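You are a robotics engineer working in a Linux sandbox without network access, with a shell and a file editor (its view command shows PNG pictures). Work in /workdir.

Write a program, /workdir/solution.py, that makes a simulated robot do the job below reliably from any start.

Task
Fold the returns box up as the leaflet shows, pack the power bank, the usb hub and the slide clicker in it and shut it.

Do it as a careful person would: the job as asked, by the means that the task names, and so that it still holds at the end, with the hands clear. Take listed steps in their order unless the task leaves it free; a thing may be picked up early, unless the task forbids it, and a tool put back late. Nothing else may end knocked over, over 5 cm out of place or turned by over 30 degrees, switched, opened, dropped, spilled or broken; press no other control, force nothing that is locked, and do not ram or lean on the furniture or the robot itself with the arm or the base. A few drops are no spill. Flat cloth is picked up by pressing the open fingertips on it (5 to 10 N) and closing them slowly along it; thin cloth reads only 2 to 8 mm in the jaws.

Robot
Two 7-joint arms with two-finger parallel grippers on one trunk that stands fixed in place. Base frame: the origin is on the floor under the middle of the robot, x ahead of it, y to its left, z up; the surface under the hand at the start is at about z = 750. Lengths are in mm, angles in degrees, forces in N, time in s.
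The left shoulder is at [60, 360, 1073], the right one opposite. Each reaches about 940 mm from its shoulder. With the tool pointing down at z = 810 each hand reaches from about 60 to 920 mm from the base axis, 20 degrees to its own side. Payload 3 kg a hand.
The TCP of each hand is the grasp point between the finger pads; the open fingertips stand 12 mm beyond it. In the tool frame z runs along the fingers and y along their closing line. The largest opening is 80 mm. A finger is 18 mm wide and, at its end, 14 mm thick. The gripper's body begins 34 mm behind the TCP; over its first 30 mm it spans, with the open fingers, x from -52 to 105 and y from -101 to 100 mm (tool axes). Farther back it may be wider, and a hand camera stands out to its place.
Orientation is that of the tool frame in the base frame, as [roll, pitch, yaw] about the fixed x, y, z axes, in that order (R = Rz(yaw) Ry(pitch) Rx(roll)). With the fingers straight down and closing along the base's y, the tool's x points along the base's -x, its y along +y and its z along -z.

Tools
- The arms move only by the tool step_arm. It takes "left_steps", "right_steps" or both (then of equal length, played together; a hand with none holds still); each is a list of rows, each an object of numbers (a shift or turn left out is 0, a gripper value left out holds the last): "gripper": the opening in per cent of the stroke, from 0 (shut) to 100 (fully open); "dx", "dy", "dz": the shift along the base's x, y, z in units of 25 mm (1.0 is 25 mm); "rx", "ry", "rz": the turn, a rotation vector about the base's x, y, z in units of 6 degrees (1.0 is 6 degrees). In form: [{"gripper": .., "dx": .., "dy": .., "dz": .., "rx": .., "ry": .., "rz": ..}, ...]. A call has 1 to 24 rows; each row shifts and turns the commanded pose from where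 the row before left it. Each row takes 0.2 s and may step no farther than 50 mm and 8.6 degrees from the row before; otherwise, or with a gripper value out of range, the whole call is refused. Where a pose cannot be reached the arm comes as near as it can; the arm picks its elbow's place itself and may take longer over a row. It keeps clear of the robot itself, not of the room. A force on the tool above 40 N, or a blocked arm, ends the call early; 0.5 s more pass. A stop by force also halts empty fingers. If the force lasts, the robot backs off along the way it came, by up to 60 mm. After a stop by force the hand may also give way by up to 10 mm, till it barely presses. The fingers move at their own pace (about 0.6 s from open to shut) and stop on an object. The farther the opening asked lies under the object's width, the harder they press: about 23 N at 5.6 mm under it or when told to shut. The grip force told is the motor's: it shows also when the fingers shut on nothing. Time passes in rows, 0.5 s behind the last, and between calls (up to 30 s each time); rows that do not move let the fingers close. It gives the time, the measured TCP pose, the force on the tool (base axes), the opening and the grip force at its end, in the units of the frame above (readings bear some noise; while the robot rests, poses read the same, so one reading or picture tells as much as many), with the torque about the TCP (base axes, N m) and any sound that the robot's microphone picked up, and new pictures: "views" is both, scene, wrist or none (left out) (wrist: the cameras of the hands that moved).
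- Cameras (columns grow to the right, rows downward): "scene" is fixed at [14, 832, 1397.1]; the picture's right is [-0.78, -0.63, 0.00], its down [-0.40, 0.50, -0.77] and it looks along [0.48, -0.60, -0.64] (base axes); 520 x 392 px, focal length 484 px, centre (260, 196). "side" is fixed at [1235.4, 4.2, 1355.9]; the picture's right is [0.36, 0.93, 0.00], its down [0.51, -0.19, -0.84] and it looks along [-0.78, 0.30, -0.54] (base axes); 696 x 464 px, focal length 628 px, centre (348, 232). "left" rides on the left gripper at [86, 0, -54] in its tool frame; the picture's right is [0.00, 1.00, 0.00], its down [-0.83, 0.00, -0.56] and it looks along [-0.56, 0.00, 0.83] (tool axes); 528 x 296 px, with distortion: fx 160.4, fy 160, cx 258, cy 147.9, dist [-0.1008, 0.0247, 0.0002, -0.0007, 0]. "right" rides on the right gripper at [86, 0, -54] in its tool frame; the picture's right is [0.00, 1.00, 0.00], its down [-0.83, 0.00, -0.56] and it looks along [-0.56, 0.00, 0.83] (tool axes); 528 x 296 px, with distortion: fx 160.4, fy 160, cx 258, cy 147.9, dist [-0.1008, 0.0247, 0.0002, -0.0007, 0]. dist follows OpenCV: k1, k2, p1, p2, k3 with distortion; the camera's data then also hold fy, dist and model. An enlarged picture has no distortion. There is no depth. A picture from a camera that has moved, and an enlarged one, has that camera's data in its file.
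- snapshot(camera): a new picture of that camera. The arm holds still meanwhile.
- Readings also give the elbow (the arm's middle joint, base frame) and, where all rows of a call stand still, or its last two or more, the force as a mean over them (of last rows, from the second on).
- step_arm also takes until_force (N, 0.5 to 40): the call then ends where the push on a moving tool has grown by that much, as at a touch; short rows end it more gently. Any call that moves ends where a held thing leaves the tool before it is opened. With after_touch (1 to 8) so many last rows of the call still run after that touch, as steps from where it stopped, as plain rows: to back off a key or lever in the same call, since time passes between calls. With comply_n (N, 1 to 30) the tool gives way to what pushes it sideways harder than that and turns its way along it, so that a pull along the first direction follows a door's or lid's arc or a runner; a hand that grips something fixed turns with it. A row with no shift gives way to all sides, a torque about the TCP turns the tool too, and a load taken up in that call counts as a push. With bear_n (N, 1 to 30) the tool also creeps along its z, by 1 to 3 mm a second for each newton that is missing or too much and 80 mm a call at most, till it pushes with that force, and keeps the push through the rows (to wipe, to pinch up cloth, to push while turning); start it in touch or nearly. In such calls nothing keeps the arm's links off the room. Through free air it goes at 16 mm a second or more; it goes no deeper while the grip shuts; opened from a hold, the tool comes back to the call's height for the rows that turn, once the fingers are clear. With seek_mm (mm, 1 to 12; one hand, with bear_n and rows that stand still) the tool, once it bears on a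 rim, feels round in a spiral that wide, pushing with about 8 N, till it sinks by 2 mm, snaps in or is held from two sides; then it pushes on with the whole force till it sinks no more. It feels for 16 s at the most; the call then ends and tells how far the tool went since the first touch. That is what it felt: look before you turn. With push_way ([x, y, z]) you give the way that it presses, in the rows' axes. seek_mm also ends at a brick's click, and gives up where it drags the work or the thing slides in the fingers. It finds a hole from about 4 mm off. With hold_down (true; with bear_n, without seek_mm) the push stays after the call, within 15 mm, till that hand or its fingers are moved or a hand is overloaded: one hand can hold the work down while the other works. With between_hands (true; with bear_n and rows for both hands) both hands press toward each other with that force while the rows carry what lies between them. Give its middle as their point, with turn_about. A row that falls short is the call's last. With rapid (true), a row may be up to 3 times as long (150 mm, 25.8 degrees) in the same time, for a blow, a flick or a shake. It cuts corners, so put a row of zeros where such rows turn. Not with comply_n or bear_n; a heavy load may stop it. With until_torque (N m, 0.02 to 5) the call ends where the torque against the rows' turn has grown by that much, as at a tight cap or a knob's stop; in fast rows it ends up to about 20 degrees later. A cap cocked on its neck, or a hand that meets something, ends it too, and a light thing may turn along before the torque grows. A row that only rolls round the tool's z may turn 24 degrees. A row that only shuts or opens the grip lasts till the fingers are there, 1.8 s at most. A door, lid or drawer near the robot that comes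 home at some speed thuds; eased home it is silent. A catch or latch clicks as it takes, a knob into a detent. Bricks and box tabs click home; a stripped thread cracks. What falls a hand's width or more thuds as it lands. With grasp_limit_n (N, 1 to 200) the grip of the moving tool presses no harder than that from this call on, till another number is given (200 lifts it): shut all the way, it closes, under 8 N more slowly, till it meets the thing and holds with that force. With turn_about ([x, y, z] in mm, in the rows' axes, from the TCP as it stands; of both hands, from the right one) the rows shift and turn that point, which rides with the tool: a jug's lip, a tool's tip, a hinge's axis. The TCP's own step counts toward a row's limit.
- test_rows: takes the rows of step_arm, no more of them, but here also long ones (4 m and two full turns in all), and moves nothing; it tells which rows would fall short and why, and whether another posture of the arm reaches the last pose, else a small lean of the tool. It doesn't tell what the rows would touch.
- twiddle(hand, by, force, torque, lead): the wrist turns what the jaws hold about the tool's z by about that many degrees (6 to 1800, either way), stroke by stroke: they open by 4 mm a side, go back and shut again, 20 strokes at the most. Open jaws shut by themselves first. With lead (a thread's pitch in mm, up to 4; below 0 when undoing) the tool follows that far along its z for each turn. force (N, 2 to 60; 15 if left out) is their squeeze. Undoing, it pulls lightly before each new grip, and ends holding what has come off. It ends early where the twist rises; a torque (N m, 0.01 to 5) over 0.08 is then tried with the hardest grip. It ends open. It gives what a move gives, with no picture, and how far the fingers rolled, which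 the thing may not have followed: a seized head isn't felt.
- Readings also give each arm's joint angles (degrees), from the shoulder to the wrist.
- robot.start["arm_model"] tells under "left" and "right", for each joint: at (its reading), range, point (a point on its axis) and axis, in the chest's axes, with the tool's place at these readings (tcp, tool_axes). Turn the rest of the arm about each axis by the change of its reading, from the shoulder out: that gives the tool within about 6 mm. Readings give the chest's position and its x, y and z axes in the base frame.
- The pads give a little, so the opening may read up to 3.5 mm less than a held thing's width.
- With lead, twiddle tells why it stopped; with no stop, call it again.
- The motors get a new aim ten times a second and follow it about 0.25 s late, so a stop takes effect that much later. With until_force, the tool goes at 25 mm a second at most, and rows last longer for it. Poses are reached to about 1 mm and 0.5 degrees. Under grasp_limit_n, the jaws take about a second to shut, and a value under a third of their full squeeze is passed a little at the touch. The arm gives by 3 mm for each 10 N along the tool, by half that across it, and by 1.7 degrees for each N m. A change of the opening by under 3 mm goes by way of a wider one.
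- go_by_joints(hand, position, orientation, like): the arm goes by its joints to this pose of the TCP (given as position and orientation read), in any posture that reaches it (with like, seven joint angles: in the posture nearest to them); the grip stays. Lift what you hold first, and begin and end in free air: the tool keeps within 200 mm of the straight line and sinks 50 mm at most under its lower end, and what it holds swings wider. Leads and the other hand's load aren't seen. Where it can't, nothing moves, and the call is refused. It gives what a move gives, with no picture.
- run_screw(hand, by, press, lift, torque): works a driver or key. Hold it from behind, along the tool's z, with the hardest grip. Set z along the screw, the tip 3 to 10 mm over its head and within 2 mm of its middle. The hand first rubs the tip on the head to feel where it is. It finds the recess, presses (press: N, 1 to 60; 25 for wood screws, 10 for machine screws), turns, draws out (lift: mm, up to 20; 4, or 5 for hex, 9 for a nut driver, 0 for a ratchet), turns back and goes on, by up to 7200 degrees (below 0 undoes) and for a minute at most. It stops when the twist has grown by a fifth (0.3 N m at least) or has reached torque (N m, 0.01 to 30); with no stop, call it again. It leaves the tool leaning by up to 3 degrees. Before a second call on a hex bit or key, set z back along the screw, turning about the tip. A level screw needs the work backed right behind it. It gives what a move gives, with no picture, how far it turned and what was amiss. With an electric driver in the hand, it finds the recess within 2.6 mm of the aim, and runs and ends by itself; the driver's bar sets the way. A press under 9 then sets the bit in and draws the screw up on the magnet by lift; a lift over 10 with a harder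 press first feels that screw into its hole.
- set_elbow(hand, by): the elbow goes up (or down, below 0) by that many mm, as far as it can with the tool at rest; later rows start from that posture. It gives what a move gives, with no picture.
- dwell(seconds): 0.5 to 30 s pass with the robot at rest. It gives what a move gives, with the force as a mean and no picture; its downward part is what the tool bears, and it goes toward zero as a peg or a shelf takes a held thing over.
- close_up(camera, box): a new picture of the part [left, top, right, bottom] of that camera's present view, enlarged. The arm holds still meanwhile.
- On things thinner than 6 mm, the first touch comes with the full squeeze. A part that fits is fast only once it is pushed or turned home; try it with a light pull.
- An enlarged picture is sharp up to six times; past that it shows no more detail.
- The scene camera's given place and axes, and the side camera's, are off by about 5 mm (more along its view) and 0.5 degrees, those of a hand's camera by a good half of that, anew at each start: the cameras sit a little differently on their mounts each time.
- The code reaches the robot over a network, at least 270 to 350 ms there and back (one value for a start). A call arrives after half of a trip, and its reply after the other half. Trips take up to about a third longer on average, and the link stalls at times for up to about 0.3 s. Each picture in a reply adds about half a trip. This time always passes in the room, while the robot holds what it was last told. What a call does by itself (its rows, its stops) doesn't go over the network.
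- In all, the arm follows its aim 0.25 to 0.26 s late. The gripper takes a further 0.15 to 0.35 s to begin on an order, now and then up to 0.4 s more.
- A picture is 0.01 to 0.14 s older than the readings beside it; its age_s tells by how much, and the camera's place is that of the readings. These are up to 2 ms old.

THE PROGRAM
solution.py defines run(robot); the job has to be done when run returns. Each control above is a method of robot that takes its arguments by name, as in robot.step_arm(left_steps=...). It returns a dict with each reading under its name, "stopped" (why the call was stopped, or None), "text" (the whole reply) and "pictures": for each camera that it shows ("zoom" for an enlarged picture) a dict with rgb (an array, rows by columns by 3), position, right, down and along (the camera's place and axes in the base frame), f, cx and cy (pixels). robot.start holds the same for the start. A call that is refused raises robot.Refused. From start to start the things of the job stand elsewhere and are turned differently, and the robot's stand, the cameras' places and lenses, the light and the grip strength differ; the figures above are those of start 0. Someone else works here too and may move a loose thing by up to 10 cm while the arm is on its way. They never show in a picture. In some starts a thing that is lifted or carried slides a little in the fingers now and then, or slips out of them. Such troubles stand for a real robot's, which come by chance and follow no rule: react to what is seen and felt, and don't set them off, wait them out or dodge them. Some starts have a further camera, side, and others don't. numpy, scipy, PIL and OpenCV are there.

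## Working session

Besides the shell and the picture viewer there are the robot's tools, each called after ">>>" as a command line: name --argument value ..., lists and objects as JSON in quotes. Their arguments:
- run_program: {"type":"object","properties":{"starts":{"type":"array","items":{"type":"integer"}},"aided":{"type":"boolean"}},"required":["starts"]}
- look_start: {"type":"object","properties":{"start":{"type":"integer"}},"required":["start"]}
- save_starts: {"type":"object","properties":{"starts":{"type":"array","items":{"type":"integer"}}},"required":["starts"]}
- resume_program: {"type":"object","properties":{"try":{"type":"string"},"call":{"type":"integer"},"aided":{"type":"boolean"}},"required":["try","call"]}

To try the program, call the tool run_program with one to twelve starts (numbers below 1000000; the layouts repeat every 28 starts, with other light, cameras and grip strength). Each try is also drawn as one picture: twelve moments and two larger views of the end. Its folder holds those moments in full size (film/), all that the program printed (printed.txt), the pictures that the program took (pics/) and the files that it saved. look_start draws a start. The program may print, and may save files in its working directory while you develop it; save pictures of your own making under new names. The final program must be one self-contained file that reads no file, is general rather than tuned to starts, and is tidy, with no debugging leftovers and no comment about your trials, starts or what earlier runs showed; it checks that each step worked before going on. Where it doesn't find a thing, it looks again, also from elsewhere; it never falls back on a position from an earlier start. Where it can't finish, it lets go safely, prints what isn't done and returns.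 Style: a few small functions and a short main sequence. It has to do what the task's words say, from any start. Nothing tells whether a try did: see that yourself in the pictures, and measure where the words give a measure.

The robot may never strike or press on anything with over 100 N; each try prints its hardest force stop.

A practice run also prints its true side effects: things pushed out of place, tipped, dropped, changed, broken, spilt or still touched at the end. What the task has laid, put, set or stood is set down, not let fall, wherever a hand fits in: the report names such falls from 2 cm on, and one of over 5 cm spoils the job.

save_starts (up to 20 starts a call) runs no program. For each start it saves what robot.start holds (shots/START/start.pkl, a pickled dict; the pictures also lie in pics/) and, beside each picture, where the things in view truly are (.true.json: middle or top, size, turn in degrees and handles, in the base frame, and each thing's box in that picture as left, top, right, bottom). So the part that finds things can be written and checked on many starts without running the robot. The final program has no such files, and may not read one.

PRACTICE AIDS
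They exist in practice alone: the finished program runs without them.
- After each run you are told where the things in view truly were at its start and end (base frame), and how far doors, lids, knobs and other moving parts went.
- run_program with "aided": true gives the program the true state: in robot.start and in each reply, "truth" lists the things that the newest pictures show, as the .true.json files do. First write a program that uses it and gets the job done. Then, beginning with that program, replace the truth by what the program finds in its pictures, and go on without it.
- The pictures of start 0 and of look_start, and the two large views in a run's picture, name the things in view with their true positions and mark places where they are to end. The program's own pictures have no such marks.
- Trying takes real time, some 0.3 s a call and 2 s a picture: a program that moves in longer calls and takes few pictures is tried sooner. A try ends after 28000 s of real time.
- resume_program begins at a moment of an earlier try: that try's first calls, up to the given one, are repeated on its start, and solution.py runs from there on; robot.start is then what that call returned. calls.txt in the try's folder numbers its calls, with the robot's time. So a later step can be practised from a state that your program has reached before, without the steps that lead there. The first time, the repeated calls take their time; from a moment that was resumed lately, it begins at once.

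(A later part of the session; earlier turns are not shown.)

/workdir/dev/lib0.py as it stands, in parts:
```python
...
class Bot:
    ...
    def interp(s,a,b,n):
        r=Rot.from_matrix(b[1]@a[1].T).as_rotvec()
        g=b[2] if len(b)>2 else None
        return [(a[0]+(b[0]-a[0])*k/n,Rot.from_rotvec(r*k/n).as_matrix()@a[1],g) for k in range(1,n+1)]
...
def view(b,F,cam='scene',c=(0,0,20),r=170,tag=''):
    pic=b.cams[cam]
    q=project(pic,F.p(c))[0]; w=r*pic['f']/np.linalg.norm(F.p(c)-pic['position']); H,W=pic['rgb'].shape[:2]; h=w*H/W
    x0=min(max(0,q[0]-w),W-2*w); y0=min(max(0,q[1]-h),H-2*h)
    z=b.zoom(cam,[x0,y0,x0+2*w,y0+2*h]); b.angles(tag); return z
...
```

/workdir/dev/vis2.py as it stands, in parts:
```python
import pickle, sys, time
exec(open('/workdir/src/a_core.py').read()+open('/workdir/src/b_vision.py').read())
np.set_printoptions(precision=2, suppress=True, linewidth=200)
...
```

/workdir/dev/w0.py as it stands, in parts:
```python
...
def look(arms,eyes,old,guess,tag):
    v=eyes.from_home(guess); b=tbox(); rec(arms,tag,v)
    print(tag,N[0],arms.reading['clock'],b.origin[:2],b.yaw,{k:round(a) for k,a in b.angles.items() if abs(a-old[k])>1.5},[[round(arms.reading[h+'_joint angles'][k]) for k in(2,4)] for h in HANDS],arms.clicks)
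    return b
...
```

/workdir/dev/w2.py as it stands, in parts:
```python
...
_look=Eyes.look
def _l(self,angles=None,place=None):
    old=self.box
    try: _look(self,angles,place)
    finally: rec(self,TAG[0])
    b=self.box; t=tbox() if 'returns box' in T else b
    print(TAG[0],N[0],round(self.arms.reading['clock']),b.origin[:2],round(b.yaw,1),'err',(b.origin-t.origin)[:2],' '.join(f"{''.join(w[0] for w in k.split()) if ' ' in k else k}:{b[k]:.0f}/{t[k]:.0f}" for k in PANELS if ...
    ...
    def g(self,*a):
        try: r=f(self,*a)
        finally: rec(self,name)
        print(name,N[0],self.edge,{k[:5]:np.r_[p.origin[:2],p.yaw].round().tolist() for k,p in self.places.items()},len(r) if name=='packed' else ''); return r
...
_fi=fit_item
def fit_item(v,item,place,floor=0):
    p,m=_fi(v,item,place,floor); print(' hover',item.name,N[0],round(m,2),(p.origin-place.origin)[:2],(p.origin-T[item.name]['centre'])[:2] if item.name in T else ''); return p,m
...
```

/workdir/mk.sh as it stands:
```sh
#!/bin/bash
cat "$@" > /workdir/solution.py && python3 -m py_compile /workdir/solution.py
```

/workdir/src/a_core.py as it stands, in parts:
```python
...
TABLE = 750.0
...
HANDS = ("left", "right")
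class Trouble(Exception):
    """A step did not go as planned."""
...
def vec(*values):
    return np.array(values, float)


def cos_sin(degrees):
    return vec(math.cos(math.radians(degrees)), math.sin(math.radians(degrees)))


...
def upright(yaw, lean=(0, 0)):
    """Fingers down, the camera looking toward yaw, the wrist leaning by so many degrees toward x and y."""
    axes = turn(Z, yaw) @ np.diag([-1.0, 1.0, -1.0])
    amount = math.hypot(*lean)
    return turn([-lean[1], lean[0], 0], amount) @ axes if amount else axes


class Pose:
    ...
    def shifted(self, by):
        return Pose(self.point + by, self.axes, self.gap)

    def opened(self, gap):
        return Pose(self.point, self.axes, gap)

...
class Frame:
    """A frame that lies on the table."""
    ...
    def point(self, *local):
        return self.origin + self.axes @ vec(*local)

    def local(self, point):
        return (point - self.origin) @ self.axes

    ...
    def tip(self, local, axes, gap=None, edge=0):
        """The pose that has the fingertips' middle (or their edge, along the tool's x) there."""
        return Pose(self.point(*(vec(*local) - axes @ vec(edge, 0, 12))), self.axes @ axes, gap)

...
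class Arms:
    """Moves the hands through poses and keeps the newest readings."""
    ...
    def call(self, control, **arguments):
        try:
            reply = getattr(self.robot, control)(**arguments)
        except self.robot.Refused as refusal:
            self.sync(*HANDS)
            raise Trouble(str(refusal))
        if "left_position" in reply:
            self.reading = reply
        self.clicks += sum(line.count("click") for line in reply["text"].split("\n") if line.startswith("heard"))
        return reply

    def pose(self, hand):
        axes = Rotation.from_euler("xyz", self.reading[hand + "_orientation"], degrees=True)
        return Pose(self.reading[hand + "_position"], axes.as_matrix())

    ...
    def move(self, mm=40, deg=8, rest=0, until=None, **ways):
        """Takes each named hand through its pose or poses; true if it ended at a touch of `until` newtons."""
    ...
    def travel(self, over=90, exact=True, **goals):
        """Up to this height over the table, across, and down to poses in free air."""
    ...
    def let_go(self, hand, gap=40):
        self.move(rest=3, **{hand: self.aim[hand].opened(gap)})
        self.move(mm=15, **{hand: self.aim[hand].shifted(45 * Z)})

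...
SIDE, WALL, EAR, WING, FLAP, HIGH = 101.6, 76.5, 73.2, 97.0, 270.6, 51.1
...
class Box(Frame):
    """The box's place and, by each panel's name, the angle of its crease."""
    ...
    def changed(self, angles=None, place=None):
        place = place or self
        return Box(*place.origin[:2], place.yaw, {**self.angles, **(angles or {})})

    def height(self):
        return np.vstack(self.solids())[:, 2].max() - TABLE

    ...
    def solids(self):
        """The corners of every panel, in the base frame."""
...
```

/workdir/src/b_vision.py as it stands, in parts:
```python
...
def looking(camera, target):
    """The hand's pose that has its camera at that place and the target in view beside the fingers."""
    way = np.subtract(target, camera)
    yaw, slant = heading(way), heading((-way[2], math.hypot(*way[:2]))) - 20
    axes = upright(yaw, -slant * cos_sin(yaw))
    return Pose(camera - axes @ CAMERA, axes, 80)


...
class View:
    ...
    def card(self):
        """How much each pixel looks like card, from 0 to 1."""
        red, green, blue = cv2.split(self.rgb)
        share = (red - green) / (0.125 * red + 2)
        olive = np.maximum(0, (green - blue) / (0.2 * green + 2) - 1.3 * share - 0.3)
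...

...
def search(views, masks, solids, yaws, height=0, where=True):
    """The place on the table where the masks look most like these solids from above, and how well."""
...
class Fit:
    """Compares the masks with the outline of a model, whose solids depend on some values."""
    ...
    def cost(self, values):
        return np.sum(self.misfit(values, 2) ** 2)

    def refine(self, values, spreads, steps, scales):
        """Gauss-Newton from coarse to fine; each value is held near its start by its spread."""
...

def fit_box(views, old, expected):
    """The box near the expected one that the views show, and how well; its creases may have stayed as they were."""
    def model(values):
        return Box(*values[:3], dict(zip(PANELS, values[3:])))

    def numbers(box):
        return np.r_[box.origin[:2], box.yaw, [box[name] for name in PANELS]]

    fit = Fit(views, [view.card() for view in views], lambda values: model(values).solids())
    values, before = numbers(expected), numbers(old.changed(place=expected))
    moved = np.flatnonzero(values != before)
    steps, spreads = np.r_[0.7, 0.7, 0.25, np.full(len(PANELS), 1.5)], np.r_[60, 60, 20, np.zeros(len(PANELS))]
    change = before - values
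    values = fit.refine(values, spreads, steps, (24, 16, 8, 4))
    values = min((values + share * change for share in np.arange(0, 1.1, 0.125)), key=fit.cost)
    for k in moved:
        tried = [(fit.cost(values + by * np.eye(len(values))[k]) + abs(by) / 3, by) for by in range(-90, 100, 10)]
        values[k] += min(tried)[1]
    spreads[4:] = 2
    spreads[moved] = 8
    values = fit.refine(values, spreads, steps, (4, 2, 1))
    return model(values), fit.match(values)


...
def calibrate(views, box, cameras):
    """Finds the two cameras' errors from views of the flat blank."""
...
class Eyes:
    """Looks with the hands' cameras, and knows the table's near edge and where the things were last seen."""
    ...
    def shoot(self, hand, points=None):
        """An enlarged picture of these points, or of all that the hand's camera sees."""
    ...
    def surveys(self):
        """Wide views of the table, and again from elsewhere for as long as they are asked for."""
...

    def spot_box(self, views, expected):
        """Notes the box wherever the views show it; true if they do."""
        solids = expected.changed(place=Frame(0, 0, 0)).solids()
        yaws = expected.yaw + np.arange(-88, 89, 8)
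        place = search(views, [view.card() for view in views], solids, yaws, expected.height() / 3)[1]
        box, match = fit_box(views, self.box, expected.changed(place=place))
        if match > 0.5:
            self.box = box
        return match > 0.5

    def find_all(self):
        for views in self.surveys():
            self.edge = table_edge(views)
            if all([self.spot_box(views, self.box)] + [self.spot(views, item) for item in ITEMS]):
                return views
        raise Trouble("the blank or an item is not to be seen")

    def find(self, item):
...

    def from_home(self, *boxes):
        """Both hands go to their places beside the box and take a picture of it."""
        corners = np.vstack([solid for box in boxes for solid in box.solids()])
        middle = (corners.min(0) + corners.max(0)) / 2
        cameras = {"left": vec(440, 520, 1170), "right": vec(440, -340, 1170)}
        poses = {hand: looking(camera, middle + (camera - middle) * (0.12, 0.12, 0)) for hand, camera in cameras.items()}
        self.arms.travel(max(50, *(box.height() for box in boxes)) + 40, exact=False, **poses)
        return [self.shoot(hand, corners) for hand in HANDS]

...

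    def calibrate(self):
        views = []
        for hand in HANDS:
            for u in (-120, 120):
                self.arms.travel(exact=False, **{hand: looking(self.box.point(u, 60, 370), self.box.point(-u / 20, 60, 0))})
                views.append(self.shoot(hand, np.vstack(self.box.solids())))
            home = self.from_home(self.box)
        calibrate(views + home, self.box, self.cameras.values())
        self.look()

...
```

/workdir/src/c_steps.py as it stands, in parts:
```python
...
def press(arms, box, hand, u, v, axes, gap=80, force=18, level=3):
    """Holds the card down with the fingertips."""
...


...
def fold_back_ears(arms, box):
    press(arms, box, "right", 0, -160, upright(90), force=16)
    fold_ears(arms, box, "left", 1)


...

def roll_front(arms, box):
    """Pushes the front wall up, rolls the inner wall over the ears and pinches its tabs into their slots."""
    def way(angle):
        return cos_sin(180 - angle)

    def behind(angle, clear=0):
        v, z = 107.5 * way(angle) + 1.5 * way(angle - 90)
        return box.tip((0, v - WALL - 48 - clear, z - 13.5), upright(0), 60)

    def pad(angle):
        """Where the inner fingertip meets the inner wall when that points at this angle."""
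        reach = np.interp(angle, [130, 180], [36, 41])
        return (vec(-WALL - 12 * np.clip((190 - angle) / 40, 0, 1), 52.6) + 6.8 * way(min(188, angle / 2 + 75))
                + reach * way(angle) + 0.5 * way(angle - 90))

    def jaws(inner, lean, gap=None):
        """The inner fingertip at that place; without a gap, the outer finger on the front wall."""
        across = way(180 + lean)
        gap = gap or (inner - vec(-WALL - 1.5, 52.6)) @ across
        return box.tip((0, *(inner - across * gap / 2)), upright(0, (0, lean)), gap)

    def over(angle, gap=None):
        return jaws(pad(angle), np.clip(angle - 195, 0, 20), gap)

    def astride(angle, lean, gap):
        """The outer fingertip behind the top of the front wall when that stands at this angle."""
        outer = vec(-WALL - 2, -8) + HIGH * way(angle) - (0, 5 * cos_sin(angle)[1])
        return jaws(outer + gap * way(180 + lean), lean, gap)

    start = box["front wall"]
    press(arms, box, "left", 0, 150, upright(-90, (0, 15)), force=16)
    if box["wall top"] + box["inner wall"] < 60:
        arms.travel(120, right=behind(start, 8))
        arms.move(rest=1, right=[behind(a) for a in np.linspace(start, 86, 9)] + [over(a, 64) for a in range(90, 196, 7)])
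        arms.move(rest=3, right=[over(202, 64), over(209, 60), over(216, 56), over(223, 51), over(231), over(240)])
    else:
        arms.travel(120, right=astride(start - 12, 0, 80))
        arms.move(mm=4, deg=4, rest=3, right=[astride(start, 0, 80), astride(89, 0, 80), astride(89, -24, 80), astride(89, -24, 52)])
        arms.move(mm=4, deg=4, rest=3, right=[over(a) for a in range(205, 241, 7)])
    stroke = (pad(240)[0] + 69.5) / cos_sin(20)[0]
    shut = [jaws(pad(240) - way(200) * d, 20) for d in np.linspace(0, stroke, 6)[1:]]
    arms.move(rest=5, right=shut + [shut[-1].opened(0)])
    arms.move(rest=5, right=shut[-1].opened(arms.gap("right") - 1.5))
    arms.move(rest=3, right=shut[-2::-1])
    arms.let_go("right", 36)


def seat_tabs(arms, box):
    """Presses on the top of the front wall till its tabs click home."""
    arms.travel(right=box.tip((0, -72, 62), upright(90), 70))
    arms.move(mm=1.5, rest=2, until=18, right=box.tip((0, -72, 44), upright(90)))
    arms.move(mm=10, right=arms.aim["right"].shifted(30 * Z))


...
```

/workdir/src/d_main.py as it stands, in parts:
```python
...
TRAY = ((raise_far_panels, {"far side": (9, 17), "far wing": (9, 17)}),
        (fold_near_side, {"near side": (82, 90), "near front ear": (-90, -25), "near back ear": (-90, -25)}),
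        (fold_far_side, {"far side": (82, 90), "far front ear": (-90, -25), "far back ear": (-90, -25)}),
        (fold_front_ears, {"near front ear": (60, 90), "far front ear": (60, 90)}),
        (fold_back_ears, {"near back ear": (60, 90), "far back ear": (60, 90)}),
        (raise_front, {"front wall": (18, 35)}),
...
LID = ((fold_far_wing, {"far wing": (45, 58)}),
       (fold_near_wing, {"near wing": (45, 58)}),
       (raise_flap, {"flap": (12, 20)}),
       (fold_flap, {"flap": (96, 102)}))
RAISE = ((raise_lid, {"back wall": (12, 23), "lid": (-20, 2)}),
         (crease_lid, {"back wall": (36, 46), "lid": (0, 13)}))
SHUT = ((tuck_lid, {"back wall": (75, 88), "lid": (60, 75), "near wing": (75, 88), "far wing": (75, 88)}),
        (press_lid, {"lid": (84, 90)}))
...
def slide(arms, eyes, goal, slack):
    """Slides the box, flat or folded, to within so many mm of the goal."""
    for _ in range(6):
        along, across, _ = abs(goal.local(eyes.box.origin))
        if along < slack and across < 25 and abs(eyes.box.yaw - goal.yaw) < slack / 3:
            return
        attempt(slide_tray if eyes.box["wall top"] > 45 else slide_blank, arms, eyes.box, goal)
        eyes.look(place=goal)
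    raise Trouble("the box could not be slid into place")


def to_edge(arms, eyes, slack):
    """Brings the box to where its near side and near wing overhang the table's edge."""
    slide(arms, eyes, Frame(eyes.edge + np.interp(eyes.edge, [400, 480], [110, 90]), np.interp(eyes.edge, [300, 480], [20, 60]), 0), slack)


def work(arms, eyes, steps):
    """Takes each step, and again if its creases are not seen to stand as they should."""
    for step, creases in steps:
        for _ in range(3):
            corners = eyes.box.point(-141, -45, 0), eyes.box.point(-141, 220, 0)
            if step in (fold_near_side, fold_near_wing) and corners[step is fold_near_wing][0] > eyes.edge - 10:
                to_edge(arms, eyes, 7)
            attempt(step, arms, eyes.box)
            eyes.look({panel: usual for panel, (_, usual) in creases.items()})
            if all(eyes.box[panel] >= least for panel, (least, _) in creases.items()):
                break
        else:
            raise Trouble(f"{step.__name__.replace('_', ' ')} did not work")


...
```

>>> run_program --starts '[7,9,17,0]' --aided true

```text
start 7: the program ran to its end; ended at 815 s after 299 calls; force stops 0; side effects: none; picture: runs/057_start7/film.png
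truly, at the start (base frame, mm): returns box middle [705.0, 333.0, 751.0], turned -4.0 degrees; power bank middle [700.0, 49.0, 760.0], turned 137.0 degrees; returns box inside top [705.0, 335.0, 753.0], turned -4.0 degrees; usb hub middle [683.0, -108.0, 759.0], turned 33.0 degrees; slide clicker middle [798.0, -98.0, 760.0], turned 151.0 degrees; returns box left back ear middle [586.0, 444.0, 751.0], turned to 0.0 degrees (shut 90.0, open 0.0); returns box left side middle [578.0, 343.0, 751.0], turned to 0.0 degrees (shut 90.0, open 0.0); returns box left lid wing middle [604.0, 544.0, 751.0], turned to 0.0 degrees (shut 90.0, open 0.0); returns box back wall middle [713.0, 435.0, 751.0], turned to -0.0 degrees (shut 90.0, open 0.0); returns box left front ear middle [570.0, 241.0, 751.0], turned to -0.0 degrees (shut 90.0, open 0.0); returns box lid middle [720.0, 532.0, 751.0], turned to 0.0 degrees (shut 90.0, open 0.0); returns box front wall middle [697.0, 231.0, 751.0], turned to -0.0 degrees (shut 90.0, open 0.0); returns box lid flap middle [727.0, 624.0, 751.0], turned to 0.0 degrees (shut 90.0, open 0.0); returns box wall top middle [695.0, 202.0, 751.0], turned to -0.0 degrees (shut 90.0, open 0.0); returns box inner wall middle [692.0, 174.0, 751.0], turned to -0.0 degrees (shut 90.0, open 0.0); returns box right back ear middle [839.0, 425.0, 751.0], turned to 0.0 degrees (shut 90.0, open 0.0)
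truly, at the end (base frame, mm): returns box middle [575.0, 42.0, 751.0], turned 4.0 degrees; power bank middle [622.0, -330.0, 760.0], turned -180.0 degrees; returns box inside top [575.0, 43.0, 753.0], turned 4.0 degrees; usb hub middle [534.0, -330.0, 759.0], turned 90.0 degrees; slide clicker middle [711.0, -331.0, 760.0], turned -180.0 degrees
truly, parts that move: returns box left back ear turns from 90 (shut) to 0 (open) degrees: 0 at the start, -50.1 to 121.7 on the way, 63.9 at the end; returns box left side turns from 90 (shut) to 0 (open) degrees: 0 at the start, 0 to 152.2 on the way, 90 at the end; returns box left lid wing turns from 90 (shut) to 0 (open) degrees: 0 at the start, 0 to 0.2 on the way, 0.2 at the end; returns box back wall turns from 90 (shut) to 0 (open) degrees: -0 at the start, -1 to 8.6 on the way, 0 at the end; returns box left front ear turns from 90 (shut) to 0 (open) degrees: -0 at the start, -50.1 to 150.8 on the way, 89.6 at the end; returns box lid turns from 90 (shut) to 0 (open) degrees: 0 at the start, -0.2 to 0.9 on the way, -0 at the end; returns box front wall turns from 90 (shut) to 0 (open) degrees: -0 at the start, -0.8 to 90.9 on the way, 89.7 at the end; returns box lid flap turns from 90 (shut) to 0 (open) degrees: 0 at the start, 0 to 0.3 on the way, 0.2 at the end
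 held thing left the tool; the commanded pose is now the measured one
find 72 472.0 {'power': [622.0, -330.0, 90.0], 'usb h': [532.0, -330.0, 90.0], 'slide': [720.0, -248.0, 70.0]} 
 hover slide clicker 75 0.72 [1. 2.] [-0.  0.]
carry 86 171 [708.4 332. ] -4.3 err [ 3.4 -1. ]  clk 0
slide_blank 109 244 [575.   83.1] -1.2 err [ 1.  -1.9] fw:-8/0 wt:9/-0 iw:11/-0 clk 0
slide_blank 128 288 [575.7  84.2] -1.4 err [ 1.7 -0.8]  clk 0
slide_blank 136 309 [565.9  60.9] 0.0 err [ 0.9 -0.1]  clk 0
raise_far_panels 151 357 [572.8  59. ] 1.0 err [ 0.8 -0. ] fs:15/17 fw:12/16 clk 0
fold_near_side 169 427 [575.2  59.2] 1.3 err [1.2 0.2] ns:88/91 nfe:-26/-27 nbe:-26/-27 clk 0
fold_far_side 187 498 [575.1  59.2] 1.3 err [1.1 0.2] fs:90/88 ffe:-14/-13 fbe:-15/-14 clk 0
fold_front_ears 210 596 [577.8  59.8] 1.7 err [1.8 0.8] nfe:90/90 ffe:90/90 clk 0
fold_back_ears: left hand out of reach, approached as far as the arm can: row 21 (row 21: the arm would meet the other arm; short by 6.0 mm and 7.0 degrees)
The left hand could not back off: left hand out of reach, approached as far as the arm can: row 1 (row 1: the arm would meet the other arm; short by 5.0 mm and 0.0 degrees)
fold_back_ears 234 676 [574.   42.7] 4.3 err [1.  0.7] nbe:90/97 fbe:91/90 clk 0
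raise_front 249 713 [575.9  43.2] 4.3 err [0.9 0.2] fw:32/37 nbe:90/64 clk 0
   254 tip [-225.2   41.2] gap 60.0 0.0 F [0.2 0.1] [36, 1, 1] [-0.9 -0.1] 0
   256 tip [-224.5   42.7] gap 60.0 0.0 F [0.  0.5] [36, 1, 1] [-0.9 -0.1] 0
   259 tip [-62.9  47.9] gap 63.1 0.0 F [-2.4  6.1] [91, 68, 34] [-0.9 -0.1] 0
   261 tip [-66.5  27.4] gap 40.2 0.7 F [0.4 5.8] [89, 98, 48] [-1.  -1.1] 0
   263 tip [-75.2  30.5] gap 20.2 21.9 F [3.6 5.1] [90, 74, 96] [-2. -2.] 0
   265 tip [-77.1  30.4] gap 18.1 0.2 F [-0.7 -0.4] [90, 70, 108] [-1.  -2.1] 0
   267 tip [-70.   25.4] gap 35.3 0.0 F [-0.2 -0.1] [90, 70, 108] [-1.  -2.1] 0
   269 tip [-70.   25.4] gap 35.3 0.0 F [-1.1  0.5] [90, 70, 108] [-1.  -2.1] 0
   271 tip [-69.2  70.2] gap 35.3 0.0 F [-0.2  0.5] [90, 70, 108] [-1.  -2.1] 0
roll_front 274 758 [575.8  41.4] 4.3 err [1.8 0.4] fw:91/90 wt:80/70 iw:100/108 nbe:90/64 clk 0
seat_tabs 281 773 [575.8  41.4] 4.3 err [1.8 0.4] wt:88/70 iw:93/107 nbe:90/64 clk 0
seat_tabs 288 788 [576.1  41. ] 4.2 err [1.1 0. ] wt:87/70 iw:93/107 nbe:90/64 clk 0
seat_tabs 295 803 [576.9  41.2] 4.3 err [ 1.9 -0.8] wt:88/70 iw:93/107 nbe:90/64 clk 0
fold_up: the front wall's tabs did not click home
Not done: the box is not folded up, not packed, not shut.

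start 9: the program ran to its end; ended at 807 s after 272 calls; force stops 0; side effects: none; picture: runs/057_start9/film.png
truly, at the start (base frame, mm): returns box middle [448.0, 176.0, 751.0], turned 24.0 degrees; power bank middle [367.0, -133.0, 760.0], turned 86.0 degrees; returns box inside top [447.0, 177.0, 753.0], turned 24.0 degrees; usb hub middle [468.0, -219.0, 759.0], turned -77.0 degrees; slide clicker middle [584.0, -98.0, 760.0], turned -168.0 degrees; returns box right side middle [564.0, 228.0, 751.0], turned to 0.0 degrees (shut 90.0, open 0.0); returns box right back ear middle [521.0, 321.0, 751.0], turned to 0.0 degrees (shut 90.0, open 0.0); returns box back wall middle [406.0, 269.0, 751.0], turned to -0.0 degrees (shut 90.0, open 0.0); returns box right front ear middle [606.0, 135.0, 751.0], turned to -0.0 degrees (shut 90.0, open 0.0); returns box front wall middle [490.0, 83.0, 751.0], turned to -0.0 degrees (shut 90.0, open 0.0); returns box right lid wing middle [470.0, 408.0, 751.0], turned to 0.0 degrees (shut 90.0, open 0.0); returns box inner wall middle [514.0, 31.0, 751.0], turned to -0.0 degrees (shut 90.0, open 0.0); returns box wall top middle [502.0, 56.0, 751.0], turned to -0.0 degrees (shut 90.0, open 0.0); returns box lid middle [365.0, 357.0, 751.0], turned to -0.0 degrees (shut 90.0, open 0.0); returns box left side middle [332.0, 123.0, 751.0], turned to 0.0 degrees (shut 90.0, open 0.0); returns box left front ear middle [375.0, 30.0, 751.0], turned to -0.0 degrees (shut 90.0, open 0.0)
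truly, at the end (base frame, mm): returns box middle [395.0, 32.0, 752.0], turned 1.0 degrees; power bank middle [382.0, -331.0, 760.0], turned 179.0 degrees; returns box inside top [395.0, 33.0, 753.0], turned 1.0 degrees; usb hub middle [469.0, -331.0, 759.0], turned -90.0 degrees; slide clicker middle [562.0, -334.0, 760.0], turned 180.0 degrees
truly, parts that move: returns box right side turns from 90 (shut) to 0 (open) degrees: 0 at the start, 0 to 152.7 on the way, 89.8 at the end; returns box right back ear turns from 90 (shut) to 0 (open) degrees: 0 at the start, -52 to 150.9 on the way, 90 at the end; returns box back wall turns from 90 (shut) to 0 (open) degrees: -0 at the start, -0.9 to 7.2 on the way, -0 at the end; returns box right front ear turns from 90 (shut) to 0 (open) degrees: -0 at the start, -52 to 150.3 on the way, 89.6 at the end; returns box front wall turns from 90 (shut) to 0 (open) degrees: -0 at the start, -1.5 to 90.5 on the way, 89.4 at the end; returns box right lid wing turns from 90 (shut) to 0 (open) degrees: 0 at the start, -0.1 to 102.1 on the way, 59.6 at the end; returns box inner wall turns from 90 (shut) to 0 (open) degrees: -0 at the start, -0 to 110.9 on the way, 92.1 at the end; returns box wall top turns from 90 (shut) to 0 (open) degrees: -0 at the start, -0.2 to 97.9 on the way, 87.1 at the end
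 0
fold_near_side 107 293 [392.7  20.7] 0.6 err [-1.3  1.7] ns:88/89 nfe:-23/-21 nbe:-24/-22 clk 0
fold_far_side 124 363 [391.7  21.2] 0.8 err [-1.3  2.2] fs:92/91 ffe:-29/-28 fbe:-28/-28 clk 0
fold_front_ears 147 459 [390.6  21.5] 0.3 err [-0.4  1.5] nfe:90/90 ffe:90/90 clk 0
fold_back_ears 169 554 [390.2  22.9] 0.9 err [-0.8  1.9] nbe:91/89 fbe:90/90 clk 0
raise_front 184 591 [392.3  24.5] 1.3 err [-0.7  1.5] fw:34/36 clk 0
   190 tip [-224.4   45.4] gap 60.0 0.0 F [ 1.5 -0.4] [36, 1, 1] [ 0.7 -1.5] 0
   192 tip [-222.2   44.7] gap 60.0 0.2 F [0.8 0.2] [36, 1, 1] [ 0.7 -1.5] 0
   195 tip [-62.6  45. ] gap 63.5 0.0 F [0.7 1.5] [90, 93, 9] [ 0.7 -0.5] 0
   197 tip [-66.5  24.7] gap 39.6 0.6 F [2.5 4.2] [90, 98, 49] [ 0.7 -0.5] 0
   199 tip [-77.3  28.8] gap 14.4 38.8 F [0.9 5. ] [90, 69, 111] [ 1.7 -1.5] 0
   201 tip [-77.1  28.8] gap 15.0 13.2 F [0.1 1. ] [90, 74, 106] [ 1.7 -1.5] 0
   203 tip [-69.  25.] gap 35.8 0.1 F [ 0.1 -0.4] [90, 79, 100] [ 1.7 -0.5] 0
   205 tip [-69.  25.] gap 35.8 0.0 F [-0.   0.6] [90, 79, 100] [ 1.7 -0.5] 0
   207 tip [-68.6  68.1] gap 35.8 0.1 F [-0.6 -0.5] [90, 79, 100] [ 1.7 -0.5] 0
roll_front 210 638 [392.7  25.3] 1.5 err [-0.3  1.3] fw:90/90 wt:80/79 iw:100/100 clk 0
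seat_tabs 217 652 [393.   25.7] 1.5 err [-1.   1.7] wt:87/87 iw:93/92 clk 2
fold_far_wing 232 700 [391.9  27.4] 1.6 err [-0.1  1.4] fw:59/60 clk 2
fold_near_wing: right hand out of reach, approached as far as the arm can: row 17 (row 17: the arm would meet the other arm; short by 39.0 mm and 7.0 degrees)
The right hand could not back off: right hand out of reach, approached as far as the arm can: row 2 (row 2: the arm would meet the other arm; short by 5.0 mm and 0.0 degrees)
fold_near_wing 244 732 [392.2  29.4] 1.7 err [-0.8  1.4] nw:5/0 clk 2
fold_near_wing: right hand out of reach, approached as far as the arm can: row 17 (row 17: the arm would meet the other arm; short by 35.0 mm and 6.0 degrees)
The right hand could not back off: right hand out of reach, approached as far as the arm can: row 2 (row 2: the arm would meet the other arm; short by 4.0 mm and 0.0 degrees)
fold_near_wing 256 764 [393.   30.8] 1.6 err [-1.   1.8] nw:6/0 clk 2
fold_near_wing: right hand out of reach, approached as far as the arm can: row 17 (row 17: the arm would meet the other arm; short by 39.0 mm and 7.0 degrees)
fold_near_wing 268 795 [394.4  33.1] 1.2 err [-0.6  1.1] nw:6/0 clk 2
fold_up: fold near wing did not work
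Not done: the box is not folded up, not packed, not shut.

start 17: the program ran to its end; ended at 739 s after 250 calls; force stops 0; side effects: none; picture: runs/057_start17/film.png
truly, at the start (base frame, mm): returns box middle [621.0, 165.0, 751.0], turned 25.0 degrees; power bank middle [887.0, -57.0, 760.0], turned -21.0 degrees; returns box inside top [620.0, 167.0, 753.0], turned 25.0 degrees; usb hub middle [468.0, -227.0, 759.0], turned -97.0 degrees; slide clicker middle [618.0, -130.0, 760.0], turned -143.0 degrees; returns box left lid wing middle [431.0, 301.0, 751.0], turned to 0.0 degrees (shut 90.0, open 0.0); returns box left back ear middle [463.0, 205.0, 751.0], turned to 0.0 degrees (shut 90.0, open 0.0); returns box lid middle [538.0, 346.0, 751.0], turned to -0.0 degrees (shut 90.0, open 0.0); returns box back wall middle [578.0, 258.0, 751.0], turned to -0.0 degrees (shut 90.0, open 0.0); returns box lid flap middle [499.0, 430.0, 751.0], turned to -0.0 degrees (shut 90.0, open 0.0); returns box left side middle [506.0, 112.0, 751.0], turned to 0.0 degrees (shut 90.0, open 0.0); returns box right lid wing middle [642.0, 398.0, 751.0], turned to 0.0 degrees (shut 90.0, open 0.0); returns box right back ear middle [694.0, 311.0, 751.0], turned to 0.0 degrees (shut 90.0, open 0.0); returns box inner wall middle [688.0, 20.0, 751.0], turned to -0.0 degrees (shut 90.0, open 0.0); returns box right side middle [737.0, 218.0, 751.0], turned to 0.0 degrees (shut 90.0, open 0.0); returns box left front ear middle [549.0, 19.0, 751.0], turned to -0.0 degrees (shut 90.0, open 0.0)
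truly, at the end (base frame, mm): returns box middle [543.0, 51.0, 751.0], turned 2.0 degrees; power bank middle [659.0, -335.0, 760.0], turned 0.0 degrees; returns box inside top [543.0, 53.0, 753.0], turned 2.0 degrees; usb hub middle [480.0, -331.0, 759.0], turned -90.0 degrees; slide clicker middle [571.0, -332.0, 760.0], turned 180.0 degrees
truly, parts that move: returns box left lid wing turns from 90 (shut) to 0 (open) degrees: 0 at the start, 0 to 0.2 on the way, 0.2 at the end; returns box left back ear turns from 90 (shut) to 0 (open) degrees: 0 at the start, -53.8 to 150.7 on the way, 89.7 at the end; returns box lid turns from 90 (shut) to 0 (open) degrees: -0 at the start, -0.1 to 1.4 on the way, -0 at the end; returns box back wall turns from 90 (shut) to 0 (open) degrees: -0 at the start, -0.6 to 7.4 on the way, 0 at the end; returns box lid flap turns from 90 (shut) to 0 (open) degrees: -0 at the start, -0 to 0.1 on the way, 0.1 at the end; returns box left side turns from 90 (shut) to 0 (open) degrees: 0 at the start, 0 to 153.2 on the way, 90.4 at the end; returns box right lid wing turns from 90 (shut) to 0 (open) degrees: 0 at the start, -0.1 to 38 on the way, 15.9 at the end; returns box right back ear turns from 90 (shut) to 0 (open) degrees: 0 at the start, -42 to 151.2 on the way, 90.2 at the end
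find_all 5 420.0 {'power': [884.0, -56.0, 70.0], 'usb h': [468.0, -224.0, 80.0], 'slide': [616.0, -128.0, 130.0]} 
 hover usb hub 8 0.6 [ 1.9 -0.1] [1.9 2.9]
 hover slide clicker 19 0.79 [1.  0.8] [-1.   2.8]
find 41 420.0 {'power': [744.0, -108.0, 70.0], 'usb h': [480.0, -330.0, 90.0], 'slide': [570.0, -330.0, 90.0]} 
 hover power bank 44 0.8 [3.7 3.1] [2.7 3.1]
carry 55 118 [622.5 165.3] 24.7 err [1.5 0.3]  clk 0
slide_blank 67 162 [532.1  49.8] 1.4 err [ 1.1 -0.2]  clk 0
slide_blank 86 206 [531.7  51.2] 1.5 err [0.7 1.2]  clk 0
raise_far_panels 101 253 [539.6  50.1] 1.8 err [0.6 1.1] fs:14/17 fw:12/16 clk 0
fold_near_side 119 323 [541.6  50.3] 1.9 err [0.6 1.3] ns:92/92 nfe:-30/-29 nbe:-29/-29 clk 0
fold_far_side 138 396 [540.6  49.9] 1.9 err [0.6 0.9] fs:91/90 ffe:-22/-22 fbe:-22/-22 clk 0
fold_front_ears 161 496 [541.8  49.9] 2.0 err [0.8 0.9] nfe:90/90 ffe:91/90 clk 0
fold_back_ears 184 593 [543.   51.4] 1.9 err [1.  1.4] nbe:90/90 fbe:91/90 clk 0
raise_front 199 632 [542.8  52.3] 1.9 err [0.8 1.3] fw:35/37 clk 0
   205 tip [-222.3   46.1] gap 60.1 0.1 F [-0.   0.5] [37, 1, 1] [-0.8 -1.3] 0
   207 tip [-221.2   46.6] gap 60.1 0.1 F [-0.6 -0.4] [37, 1, 1] [-0.8 -1.3] 0
   210 tip [-61.9  44.7] gap 63.5 0.0 F [-0.7  2.5] [90, 93, 9] [-0.8 -1.3] 0
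   212 tip [-66.1  27.1] gap 40.4 0.8 F [0.3 6.6] [90, 98, 46] [-0.8 -1.3] 0
   214 tip [-74.4  30.2] gap 21.0 21.1 F [3.6 3.1] [90, 73, 96] [-0.8 -1.3] 0
   216 tip [-76.4  29.3] gap 19.2 0.1 F [-0.5 -0.2] [90, 70, 108] [-0.8 -1.3] 0
   218 tip [-69.4  24.1] gap 35.5 0.2 F [-0.6  0.7] [90, 70, 108] [-0.8 -1.3] 0
   220 tip [-69.3  24.1] gap 35.5 0.4 F [-2.  -0.3] [90, 70, 108] [-0.8 -1.3] 0
   222 tip [-68.8  69.6] gap 35.5 0.0 F [-0.1  0. ] [90, 70, 108] [-0.8 -1.3] 0
roll_front 225 680 [543.2  52. ] 1.9 err [1.2 1. ] fw:92/90 wt:80/70 iw:100/107 clk 0
seat_tabs 232 696 [543.2  52.2] 1.9 err [1.2 1.2] wt:87/70 iw:93/107 clk 0
seat_tabs 239 711 [543.6  52.2] 1.9 err [1.6 1.2] wt:87/70 iw:93/106 clk 0
seat_tabs 246 726 [543.8  52.3] 1.9 err [0.8 1.3] wt:87/70 iw:93/106 clk 0
fold_up: the front wall's tabs did not click home
Not done: the box is not folded up, not packed, not shut.

start 0: the program ran to its end; ended at 770 s after 269 calls; force stops 4, the hardest at 50 N; side effects: none; picture: runs/057_start0/film.png
truly, at the start (base frame, mm): returns box middle [491.0, 329.0, 751.0], turned -21.0 degrees; power bank middle [508.0, 2.0, 760.0], turned -39.0 degrees; returns box inside top [491.0, 331.0, 753.0], turned -21.0 degrees; usb hub middle [661.0, 117.0, 759.0], turned 81.0 degrees; slide clicker middle [629.0, 3.0, 760.0], turned -115.0 degrees; returns box left side middle [372.0, 376.0, 751.0], turned to 0.0 degrees (shut 90.0, open 0.0); returns box left back ear middle [410.0, 471.0, 751.0], turned to 0.0 degrees (shut 90.0, open 0.0); returns box back wall middle [528.0, 425.0, 751.0], turned to -0.0 degrees (shut 90.0, open 0.0); returns box left front ear middle [335.0, 281.0, 751.0], turned to -0.0 degrees (shut 90.0, open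 0.0); returns box left lid wing middle [456.0, 560.0, 751.0], turned to 0.0 degrees (shut 90.0, open 0.0); returns box lid middle [564.0, 515.0, 751.0], turned to 0.0 degrees (shut 90.0, open 0.0); returns box front wall middle [453.0, 234.0, 751.0], turned to -0.0 degrees (shut 90.0, open 0.0); returns box right front ear middle [571.0, 188.0, 751.0], turned to -0.0 degrees (shut 90.0, open 0.0); returns box wall top middle [443.0, 207.0, 751.0], turned to -0.0 degrees (shut 90.0, open 0.0); returns box inner wall middle [432.0, 181.0, 751.0], turned to -0.0 degrees (shut 90.0, open 0.0); returns box right side middle [609.0, 283.0, 751.0], turned to 0.0 degrees (shut 90.0, open 0.0)
truly, at the end (base frame, mm): returns box middle [441.0, 75.0, 752.0], turned 0.0 degrees; power bank middle [378.0, -323.0, 760.0], turned 0.0 degrees; returns box inside top [441.0, 77.0, 753.0], turned 0.0 degrees; usb hub middle [560.0, -324.0, 759.0], turned 90.0 degrees; slide clicker middle [470.0, -325.0, 760.0], turned 0.0 degrees
truly, parts that move: returns box left side turns from 90 (shut) to 0 (open) degrees: 0 at the start, 0 to 153.1 on the way, 90.2 at the end; returns box left back ear turns from 90 (shut) to 0 (open) degrees: 0 at the start, -53.4 to 150.8 on the way, 89.3 at the end; returns box back wall turns from 90 (shut) to 0 (open) degrees: -0 at the start, -3 to 8.5 on the way, -0.3 at the end; returns box left front ear turns from 90 (shut) to 0 (open) degrees: -0 at the start, -53.4 to 151.7 on the way, 90.6 at the end; returns box left lid wing turns from 90 (shut) to 0 (open) degrees: 0 at the start, 0 to 0.3 on the way, 0.3 at the end; returns box lid turns from 90 (shut) to 0 (open) degrees: 0 at the start, -0.1 to 2.4 on the way, 0.2 at the end; returns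 box front wall turns from 90 (shut) to 0 (open) degrees: -0 at the start, -0.9 to 90.5 on the way, 37.4 at the end; returns box right front ear turns from 90 (shut) to 0 (open) degrees: -0 at the start, -38.6 to 150.9 on the way, 90.1 at the end
9 [431.4  33.9] -0.1 err [-0.6 -0.1]  clk 0
raise_far_panels 113 276 [440.8  31.8] 0.4 err [-0.2 -0.2] fs:13/17 fw:12/15 clk 0
fold_near_side 128 342 [443.6  32. ] 0.7 err [-0.4  0. ] ns:90/92 nfe:-29/-29 nbe:-29/-29 clk 0
fold_far_side 147 414 [442.9  32.2] 0.8 err [-0.1 -0.8] fs:90/89 ffe:-21/-20 fbe:-21/-20 clk 0
fold_front_ears 169 509 [443.   31.3] 0.4 err [-0.   0.3] nfe:90/90 ffe:90/90 clk 0
fold_back_ears 192 605 [442.5  32.4] 0.5 err [-0.5 -0.6] nbe:90/89 fbe:90/90 clk 0
raise_front 207 641 [438.9  33.6] 0.5 err [-0.1 -0.4] fw:32/36 clk 0
   213 tip [-227.9   40.7] gap 59.5 0.1 F [-0.3 -0.4] [36, 1, 1] [ 0.1 -0.6] 0
   215 tip [-224.3   42.5] gap 59.5 0.0 F [0.9 0.1] [36, 1, 1] [ 0.1 -0.6] 0
   218 tip [-59.9  45.1] gap 64.1 0.0 F [-1.3  1.9] [90, 92, 9] [1.1 0.4] 0
roll_front: stopped in row 6 (right hand): the force on the tool passed its limit at 44 N (the readings are from after the stop); the commanded pose is now the measured one
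   223 tip [-66.9  40.4] gap 77.0 0.1 F [-0.1  1.2] [64, 69, 6] [1.1 1.4] 0
   225 tip [-58.7  97.5] gap 77.0 0.0 F [ 0.2 -0.6] [51, 51, 4] [2.2 6.4] 0
roll_front 228 684 [440.2  39.6] 0.6 err [-0.8 -0.4] fw:50/51 wt:21/51 iw:37/4 clk 0
   233 tip [-203.3   66. ] gap 59.9 0.0 F [0.5 0.9] [51, 51, 4] [0.8 0.3] 0
   235 tip [-202.1   67.8] gap 59.9 0.0 F [-0.8  0.1] [51, 51, 4] [0.8 0.3] 0
   238 tip [-62.   48.2] gap 65.1 2.5 F [-4.9 11.2] [56, 104, 5] [0.8 0.3] 0
roll_front: stopped in row 6 (right hand): the force on the tool passed its limit at 50 N (the readings are from after the stop); the commanded pose is now the measured one
   243 tip [-64.8  41.3] gap 64.6 0.2 F [-0.6 -0.3] [50, 57, 4] [ 0.  20.4] 0
   245 tip [-55.8  98.7] gap 64.6 0.0 F [-0.3 -0.6] [50, 57, 4] [ 0.  20.4] 0
roll_front 248 724 [440.   59.6] 0.5 err [ 0.  -0.4] fw:49/50 wt:20/57 iw:45/4 clk 0
   253 tip [-80.7  20.1] gap 79.9 1.3 F [-12.9   6.7] [18, 96, 6] [2.  4.4] 0
   255 tip [-80.1  20.6] gap 79.9 0.9 F [-13.1   6.8] [18, 96, 6] [1.  4.4] 0
roll_front: stopped in row 9 (right hand): the force on the tool passed its limit at 40 N (the readings are from after the stop); the commanded pose is now the measured one
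   260 tip [-62.5  35.4] gap 79.7 0.0 F [-0.5  1. ] [36, 76, 6] [ 1.1 15.4] 0
   262 tip [-61.7  95.1] gap 79.7 0.1 F [0.1 0.2] [37, 57, 4] [ 1.1 15.4] 0
roll_front 265 758 [440.8  75. ] 0.3 err [-0.2 -0. ] fw:37/37 wt:20/57 iw:44/4 clk 0
fold_up: roll front did not work
Not done: the box is not folded up, not packed, not shut.
```

```bash
cd /workdir; python3 - <<'E'
s=open('src/c_steps.py').read()
a=s.index('def roll_front'); b=s.index('def seat_tabs')
s=s[:a]+'''def roll_front(arms, box):
    """Pushes the front wall up, rolls the inner wall over the ears and pinches its tabs into their slots."""
    start, bend = box["front wall"], box["wall top"] + box["inner wall"]

    def way(angle):
        return cos_sin(180 - angle)

    def behind(wall):
        """The inner finger's back against the end of the strip when the front wall stands at this angle."""
        end = HIGH * way(wall) + 6.8 * way(wall + box["wall top"]) + 49.6 * way(wall + bend)
        v, z = end + 1.5 * way(wall + bend - 90) - 13.5 * way(max(90, wall + bend))
        return box.tip((0, v - WALL - 48, z), upright(0), 60)

    def pad(angle):
        """Where the inner fingertip meets the inner wall when that points at this angle."""
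        return (vec(-WALL - 12 * np.clip((190 - angle) / 40, 0, 1), 52.6) + 6.8 * way(min(188, angle / 2 + 75))
                + np.interp(angle, [195, 235], [35, 41]) * way(angle) + 0.5 * way(angle - 90))

    def jaws(inner, lean, gap=None):
        """The inner fingertip at that place; without a gap, the outer finger on the front wall."""
        across = way(180 + lean)
        gap = gap or (inner - vec(-WALL - 1.5, 52.6)) @ across
        return box.tip((0, *(inner - across * gap / 2)), upright(0, (0, lean)), gap)

    def over(angle, gap=None):
        return jaws(pad(angle), np.clip(angle - 195, 0, 20), gap)

    def astride(wall, lean, gap):
        """The outer fingertip behind the top of the front wall when that stands at this angle."""
        outer = vec(-WALL - 2, -8 - 5 * cos_sin(wall)[1]) + HIGH * way(wall)
        return jaws(outer + gap * way(180 + lean), lean, gap)

    press(arms, box, "left", 0, 150, upright(-90, (0, 15)), force=16)
    if bend < 75:
        arms.travel(120, right=behind(start - 8))
        arms.move(rest=1, right=[behind(a) for a in np.linspace(start, 86, 9)]
                  + [over(a, 60) for a in np.arange(90 + max(0, bend), 196, 7)])
        arms.move(mm=2, deg=2.5, rest=3, right=[over(202, 56), over(209, 54), over(216, 52), over(223, 49), over(231), over(240)])
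    else:
        arms.travel(120, right=astride(start - 12, 0, 80))
        arms.move(mm=4, deg=4, rest=3, right=[astride(start, 0, 80), astride(89, 0, 80), astride(89, -24, 80), astride(89, -24, 46)])
        arms.move(mm=2, deg=2.5, rest=3, right=[over(a) for a in range(205, 241, 7)])
    stroke = (pad(240)[0] + 69.5) / cos_sin(20)[0]
    shut = [jaws(pad(240) - way(200) * d, 20) for d in np.linspace(0, stroke, 9)[1:]]
    arms.move(right=shut)
    for _ in range(5):
        arms.move(rest=5, right=shut[-1].opened(0))
        gap = arms.gap("right")
        arms.move(rest=4, right=shut[-1].opened(gap + 3))
        if gap < 16.5:
            break
    arms.move(rest=3, right=shut[-3::-1])
    arms.let_go("right", 36)


'''+s[b:]
s=s.replace('''press(arms, box, "right", 0, -160, upright(90), force=16)''','''press(arms, box, "right", 0, -165, upright(90, (0, -15)), force=16)''')
open('src/c_steps.py','w').write(s)
s=open('src/b_vision.py').read()
a=s.index('def fit_box'); b=s.index('def fit_item')
s=s[:a]+'''def fit_box(views, box, angles):
    """The box near this one that the views show, and how well; some creases may have moved, to about these angles."""
    def model(values):
        return box.changed(dict(zip(angles, values[3:])), Frame(*values[:3]))

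    fit = Fit(views, [view.card() for view in views], lambda values: model(values).solids())
    values, count = np.r_[box.origin[:2], box.yaw, list(angles.values())], len(angles)
    undone = np.r_[0, 0, 0, [box[name] - angle for name, angle in angles.items()]]
    steps = np.r_[0.7, 0.7, 0.25, [1.5] * count]
    values = fit.refine(values, np.r_[60, 60, 20, [0] * count], steps, (24, 16, 8, 4))
    values = min((values + share * undone for share in np.arange(0, 1.1, 0.125)), key=fit.cost)
    for crease in np.eye(3 + count)[3:]:
        values = values + crease * min(range(-90, 100, 10), key=lambda by: fit.cost(values + by * crease) + abs(by) / 3)
    values = fit.refine(values, np.r_[60, 60, 20, [8] * count], steps, (4, 2, 1, 1))
    return model(values), fit.match(values)


'''+s[b:]
a=s.index('    def spot_box'); b=s.index('    def find_all')
s=s[:a]+'''    def spot_box(self, views, angles, yaw):
        """Notes where the views show the box, turned by about that much; true if they do."""
        shape = self.box.changed(angles, Frame(0, 0, 0))
        place = search(views, [view.card() for view in views], shape.solids(), yaw + np.arange(-88, 89, 8), shape.height() / 3)[1]
        box, match = fit_box(views, self.box.changed(place=place), angles)
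        if match > 0.5:
            self.box = self.box.changed(place=box)
        return match > 0.5

'''+s[b:]
s=s.replace("self.spot_box(views, self.box)]","self.spot_box(views, {}, 0)]").replace("                return views\n        raise Trouble(\"the blank","                return\n        raise Trouble(\"the blank")
a=s.index('    def from_home'); b=s.index('    def calibrate(self)')
s=s[:a]+'''    def from_home(self, angles):
        """Both hands go to their places beside the box and take a picture of it."""
        corners = np.vstack(self.box.solids() + self.box.changed(angles).solids())
        middle = (corners.min(0) + corners.max(0)) / 2
        cameras = {"left": vec(440, 520, 1170), "right": vec(440, -340, 1170)}
        poses = {hand: looking(camera, middle + (camera - middle) * (0.12, 0.12, 0)) for hand, camera in cameras.items()}
        self.arms.travel(max(90, corners[:, 2].max() - TABLE + 40), exact=False, **poses)
        return [self.shoot(hand, corners) for hand in HANDS]

    def look(self, angles=None):
        """Measures the box anew, after a step that should have brought some creases to these angles."""
        angles = angles or {}
        for _ in range(3):
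            box, match = fit_box(self.from_home(angles), self.box, angles)
            if match > 0.6:
                far, self.box = np.linalg.norm(box.origin - self.box.origin) > 25, box
                if not far:
                    return
            elif not any(self.spot_box(views, angles, self.box.yaw) for views in self.surveys()):
                break
        raise Trouble("the box is not to be seen as it should be")

'''+s[b:]
s=s.replace("home = self.from_home(self.box)","home = self.from_home({})")
open('src/b_vision.py','w').write(s)
s=open('src/d_main.py').read()
s=s.replace("        eyes.look(place=goal)\n","        eyes.box = eyes.box.changed(place=goal)\n        eyes.look()\n")
open('src/d_main.py','w').write(s)
s=open('dev/w2.py').read()
s=s.replace("def _l(self,angles=None,place=None)","def _l(self,angles=None)").replace("_look(self,angles,place)","_look(self,angles)")
open('dev/w2.py','w').write(s)
E
cat > dev/air2.py <<'E'

# ---- dev: all steps in the air, for a made-up table edge
np.set_printoptions(precision=0, suppress=True, linewidth=200)
def run(robot):
    global TABLE, pinch
    arms=Arms(robot); eyes=Eyes(arms); TABLE=790.
    edge=CASES[round(robot.start['left_position'][0])]
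    Arms.bear=lambda *a:None; Arms.wait=lambda *a:None; Eyes.shoot=lambda *a:None
    def pinch(arms,hand,pose,gap=50): arms.travel(80,**{hand:pose.opened(gap)})
    _m=Arms.move
    def mv(self,mm=40,deg=8,rest=0,until=None,**w): return _m(self,max(mm,25),8,0,None,**w)
    Arms.move=mv
    def J(): return [np.array(arms.reading[h+'_joint angles']) for h in HANDS]+[np.array(arms.reading[h+'_elbow']) for h in HANDS]
    def go(step,*a):
        try: step(arms,eyes.box,*a); print(step.__name__,[round(arms.reading[h+'_joint angles'][k]) for h in HANDS for k in(1,2,4)],end='; ')
        except Trouble as e:
            print('\nFAIL',step.__name__,str(e)[:6],str(e)[-70:],eyes.box.local(arms.pose('left').point),eyes.box.local(arms.pose('right').point),*J()); 
            try: arms.move(left=arms.aim['left'].shifted(vec(20,40,50)),right=arms.aim['right'].shifted(vec(20,-40,50)))
            except Trouble: pass
    eyes.edge=edge; g=edge_place(eyes); eyes.box=Box(g.origin[0]+9,g.origin[1]+DY,DYAW); print('edge',edge,eyes.box.origin)
    for hand in HANDS:
        eyes.from_home({})
        for u in (-120,120): arms.travel(exact=False,**{hand:looking(eyes.box.point(u,60,330),eyes.box.point(-u/20,60,0))})
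    for step,cr in TRAY+LID+RAISE+((slide_tray,{}),)+SHUT:
        eyes.from_home({})
        if step is slide_tray:
            end=Frame(max(edge+110,420),0,-90); go(step,end); eyes.box=eyes.box.changed(place=end)
        else: go(step)
        eyes.box=eyes.box.changed({k:u for k,(l,u) in cr.items()})
E
python3 - <<'E'
s=open('/workdir/src/d_main.py').read()
a=s.index('def to_edge'); b=s.index('def work')
s=s[:a]+'''def edge_place(eyes):
    """Where the box's near side and near wing overhang the table's edge."""
    return Frame(eyes.edge + np.interp(eyes.edge, [400, 480], [110, 90]), np.interp(eyes.edge, [267, 330, 480], [-10, 20, 55]), 0)


'''+s[b:]
import re
s=re.sub(r"to_edge\(arms, eyes, (\d+)\)",r"slide(arms, eyes, edge_place(eyes), \1)",s)
open('/workdir/src/d_main.py','w').write(s)
E
echo "CASES={519:267,490:310,516:370,513:430,581:480,567:290}; DY=8; DYAW=2" > dev/o2.py
./mk.sh src/a_core.py src/b_vision.py src/c_steps.py src/d_main.py dev/air2.py dev/o2.py
```

```text
(no output)
```

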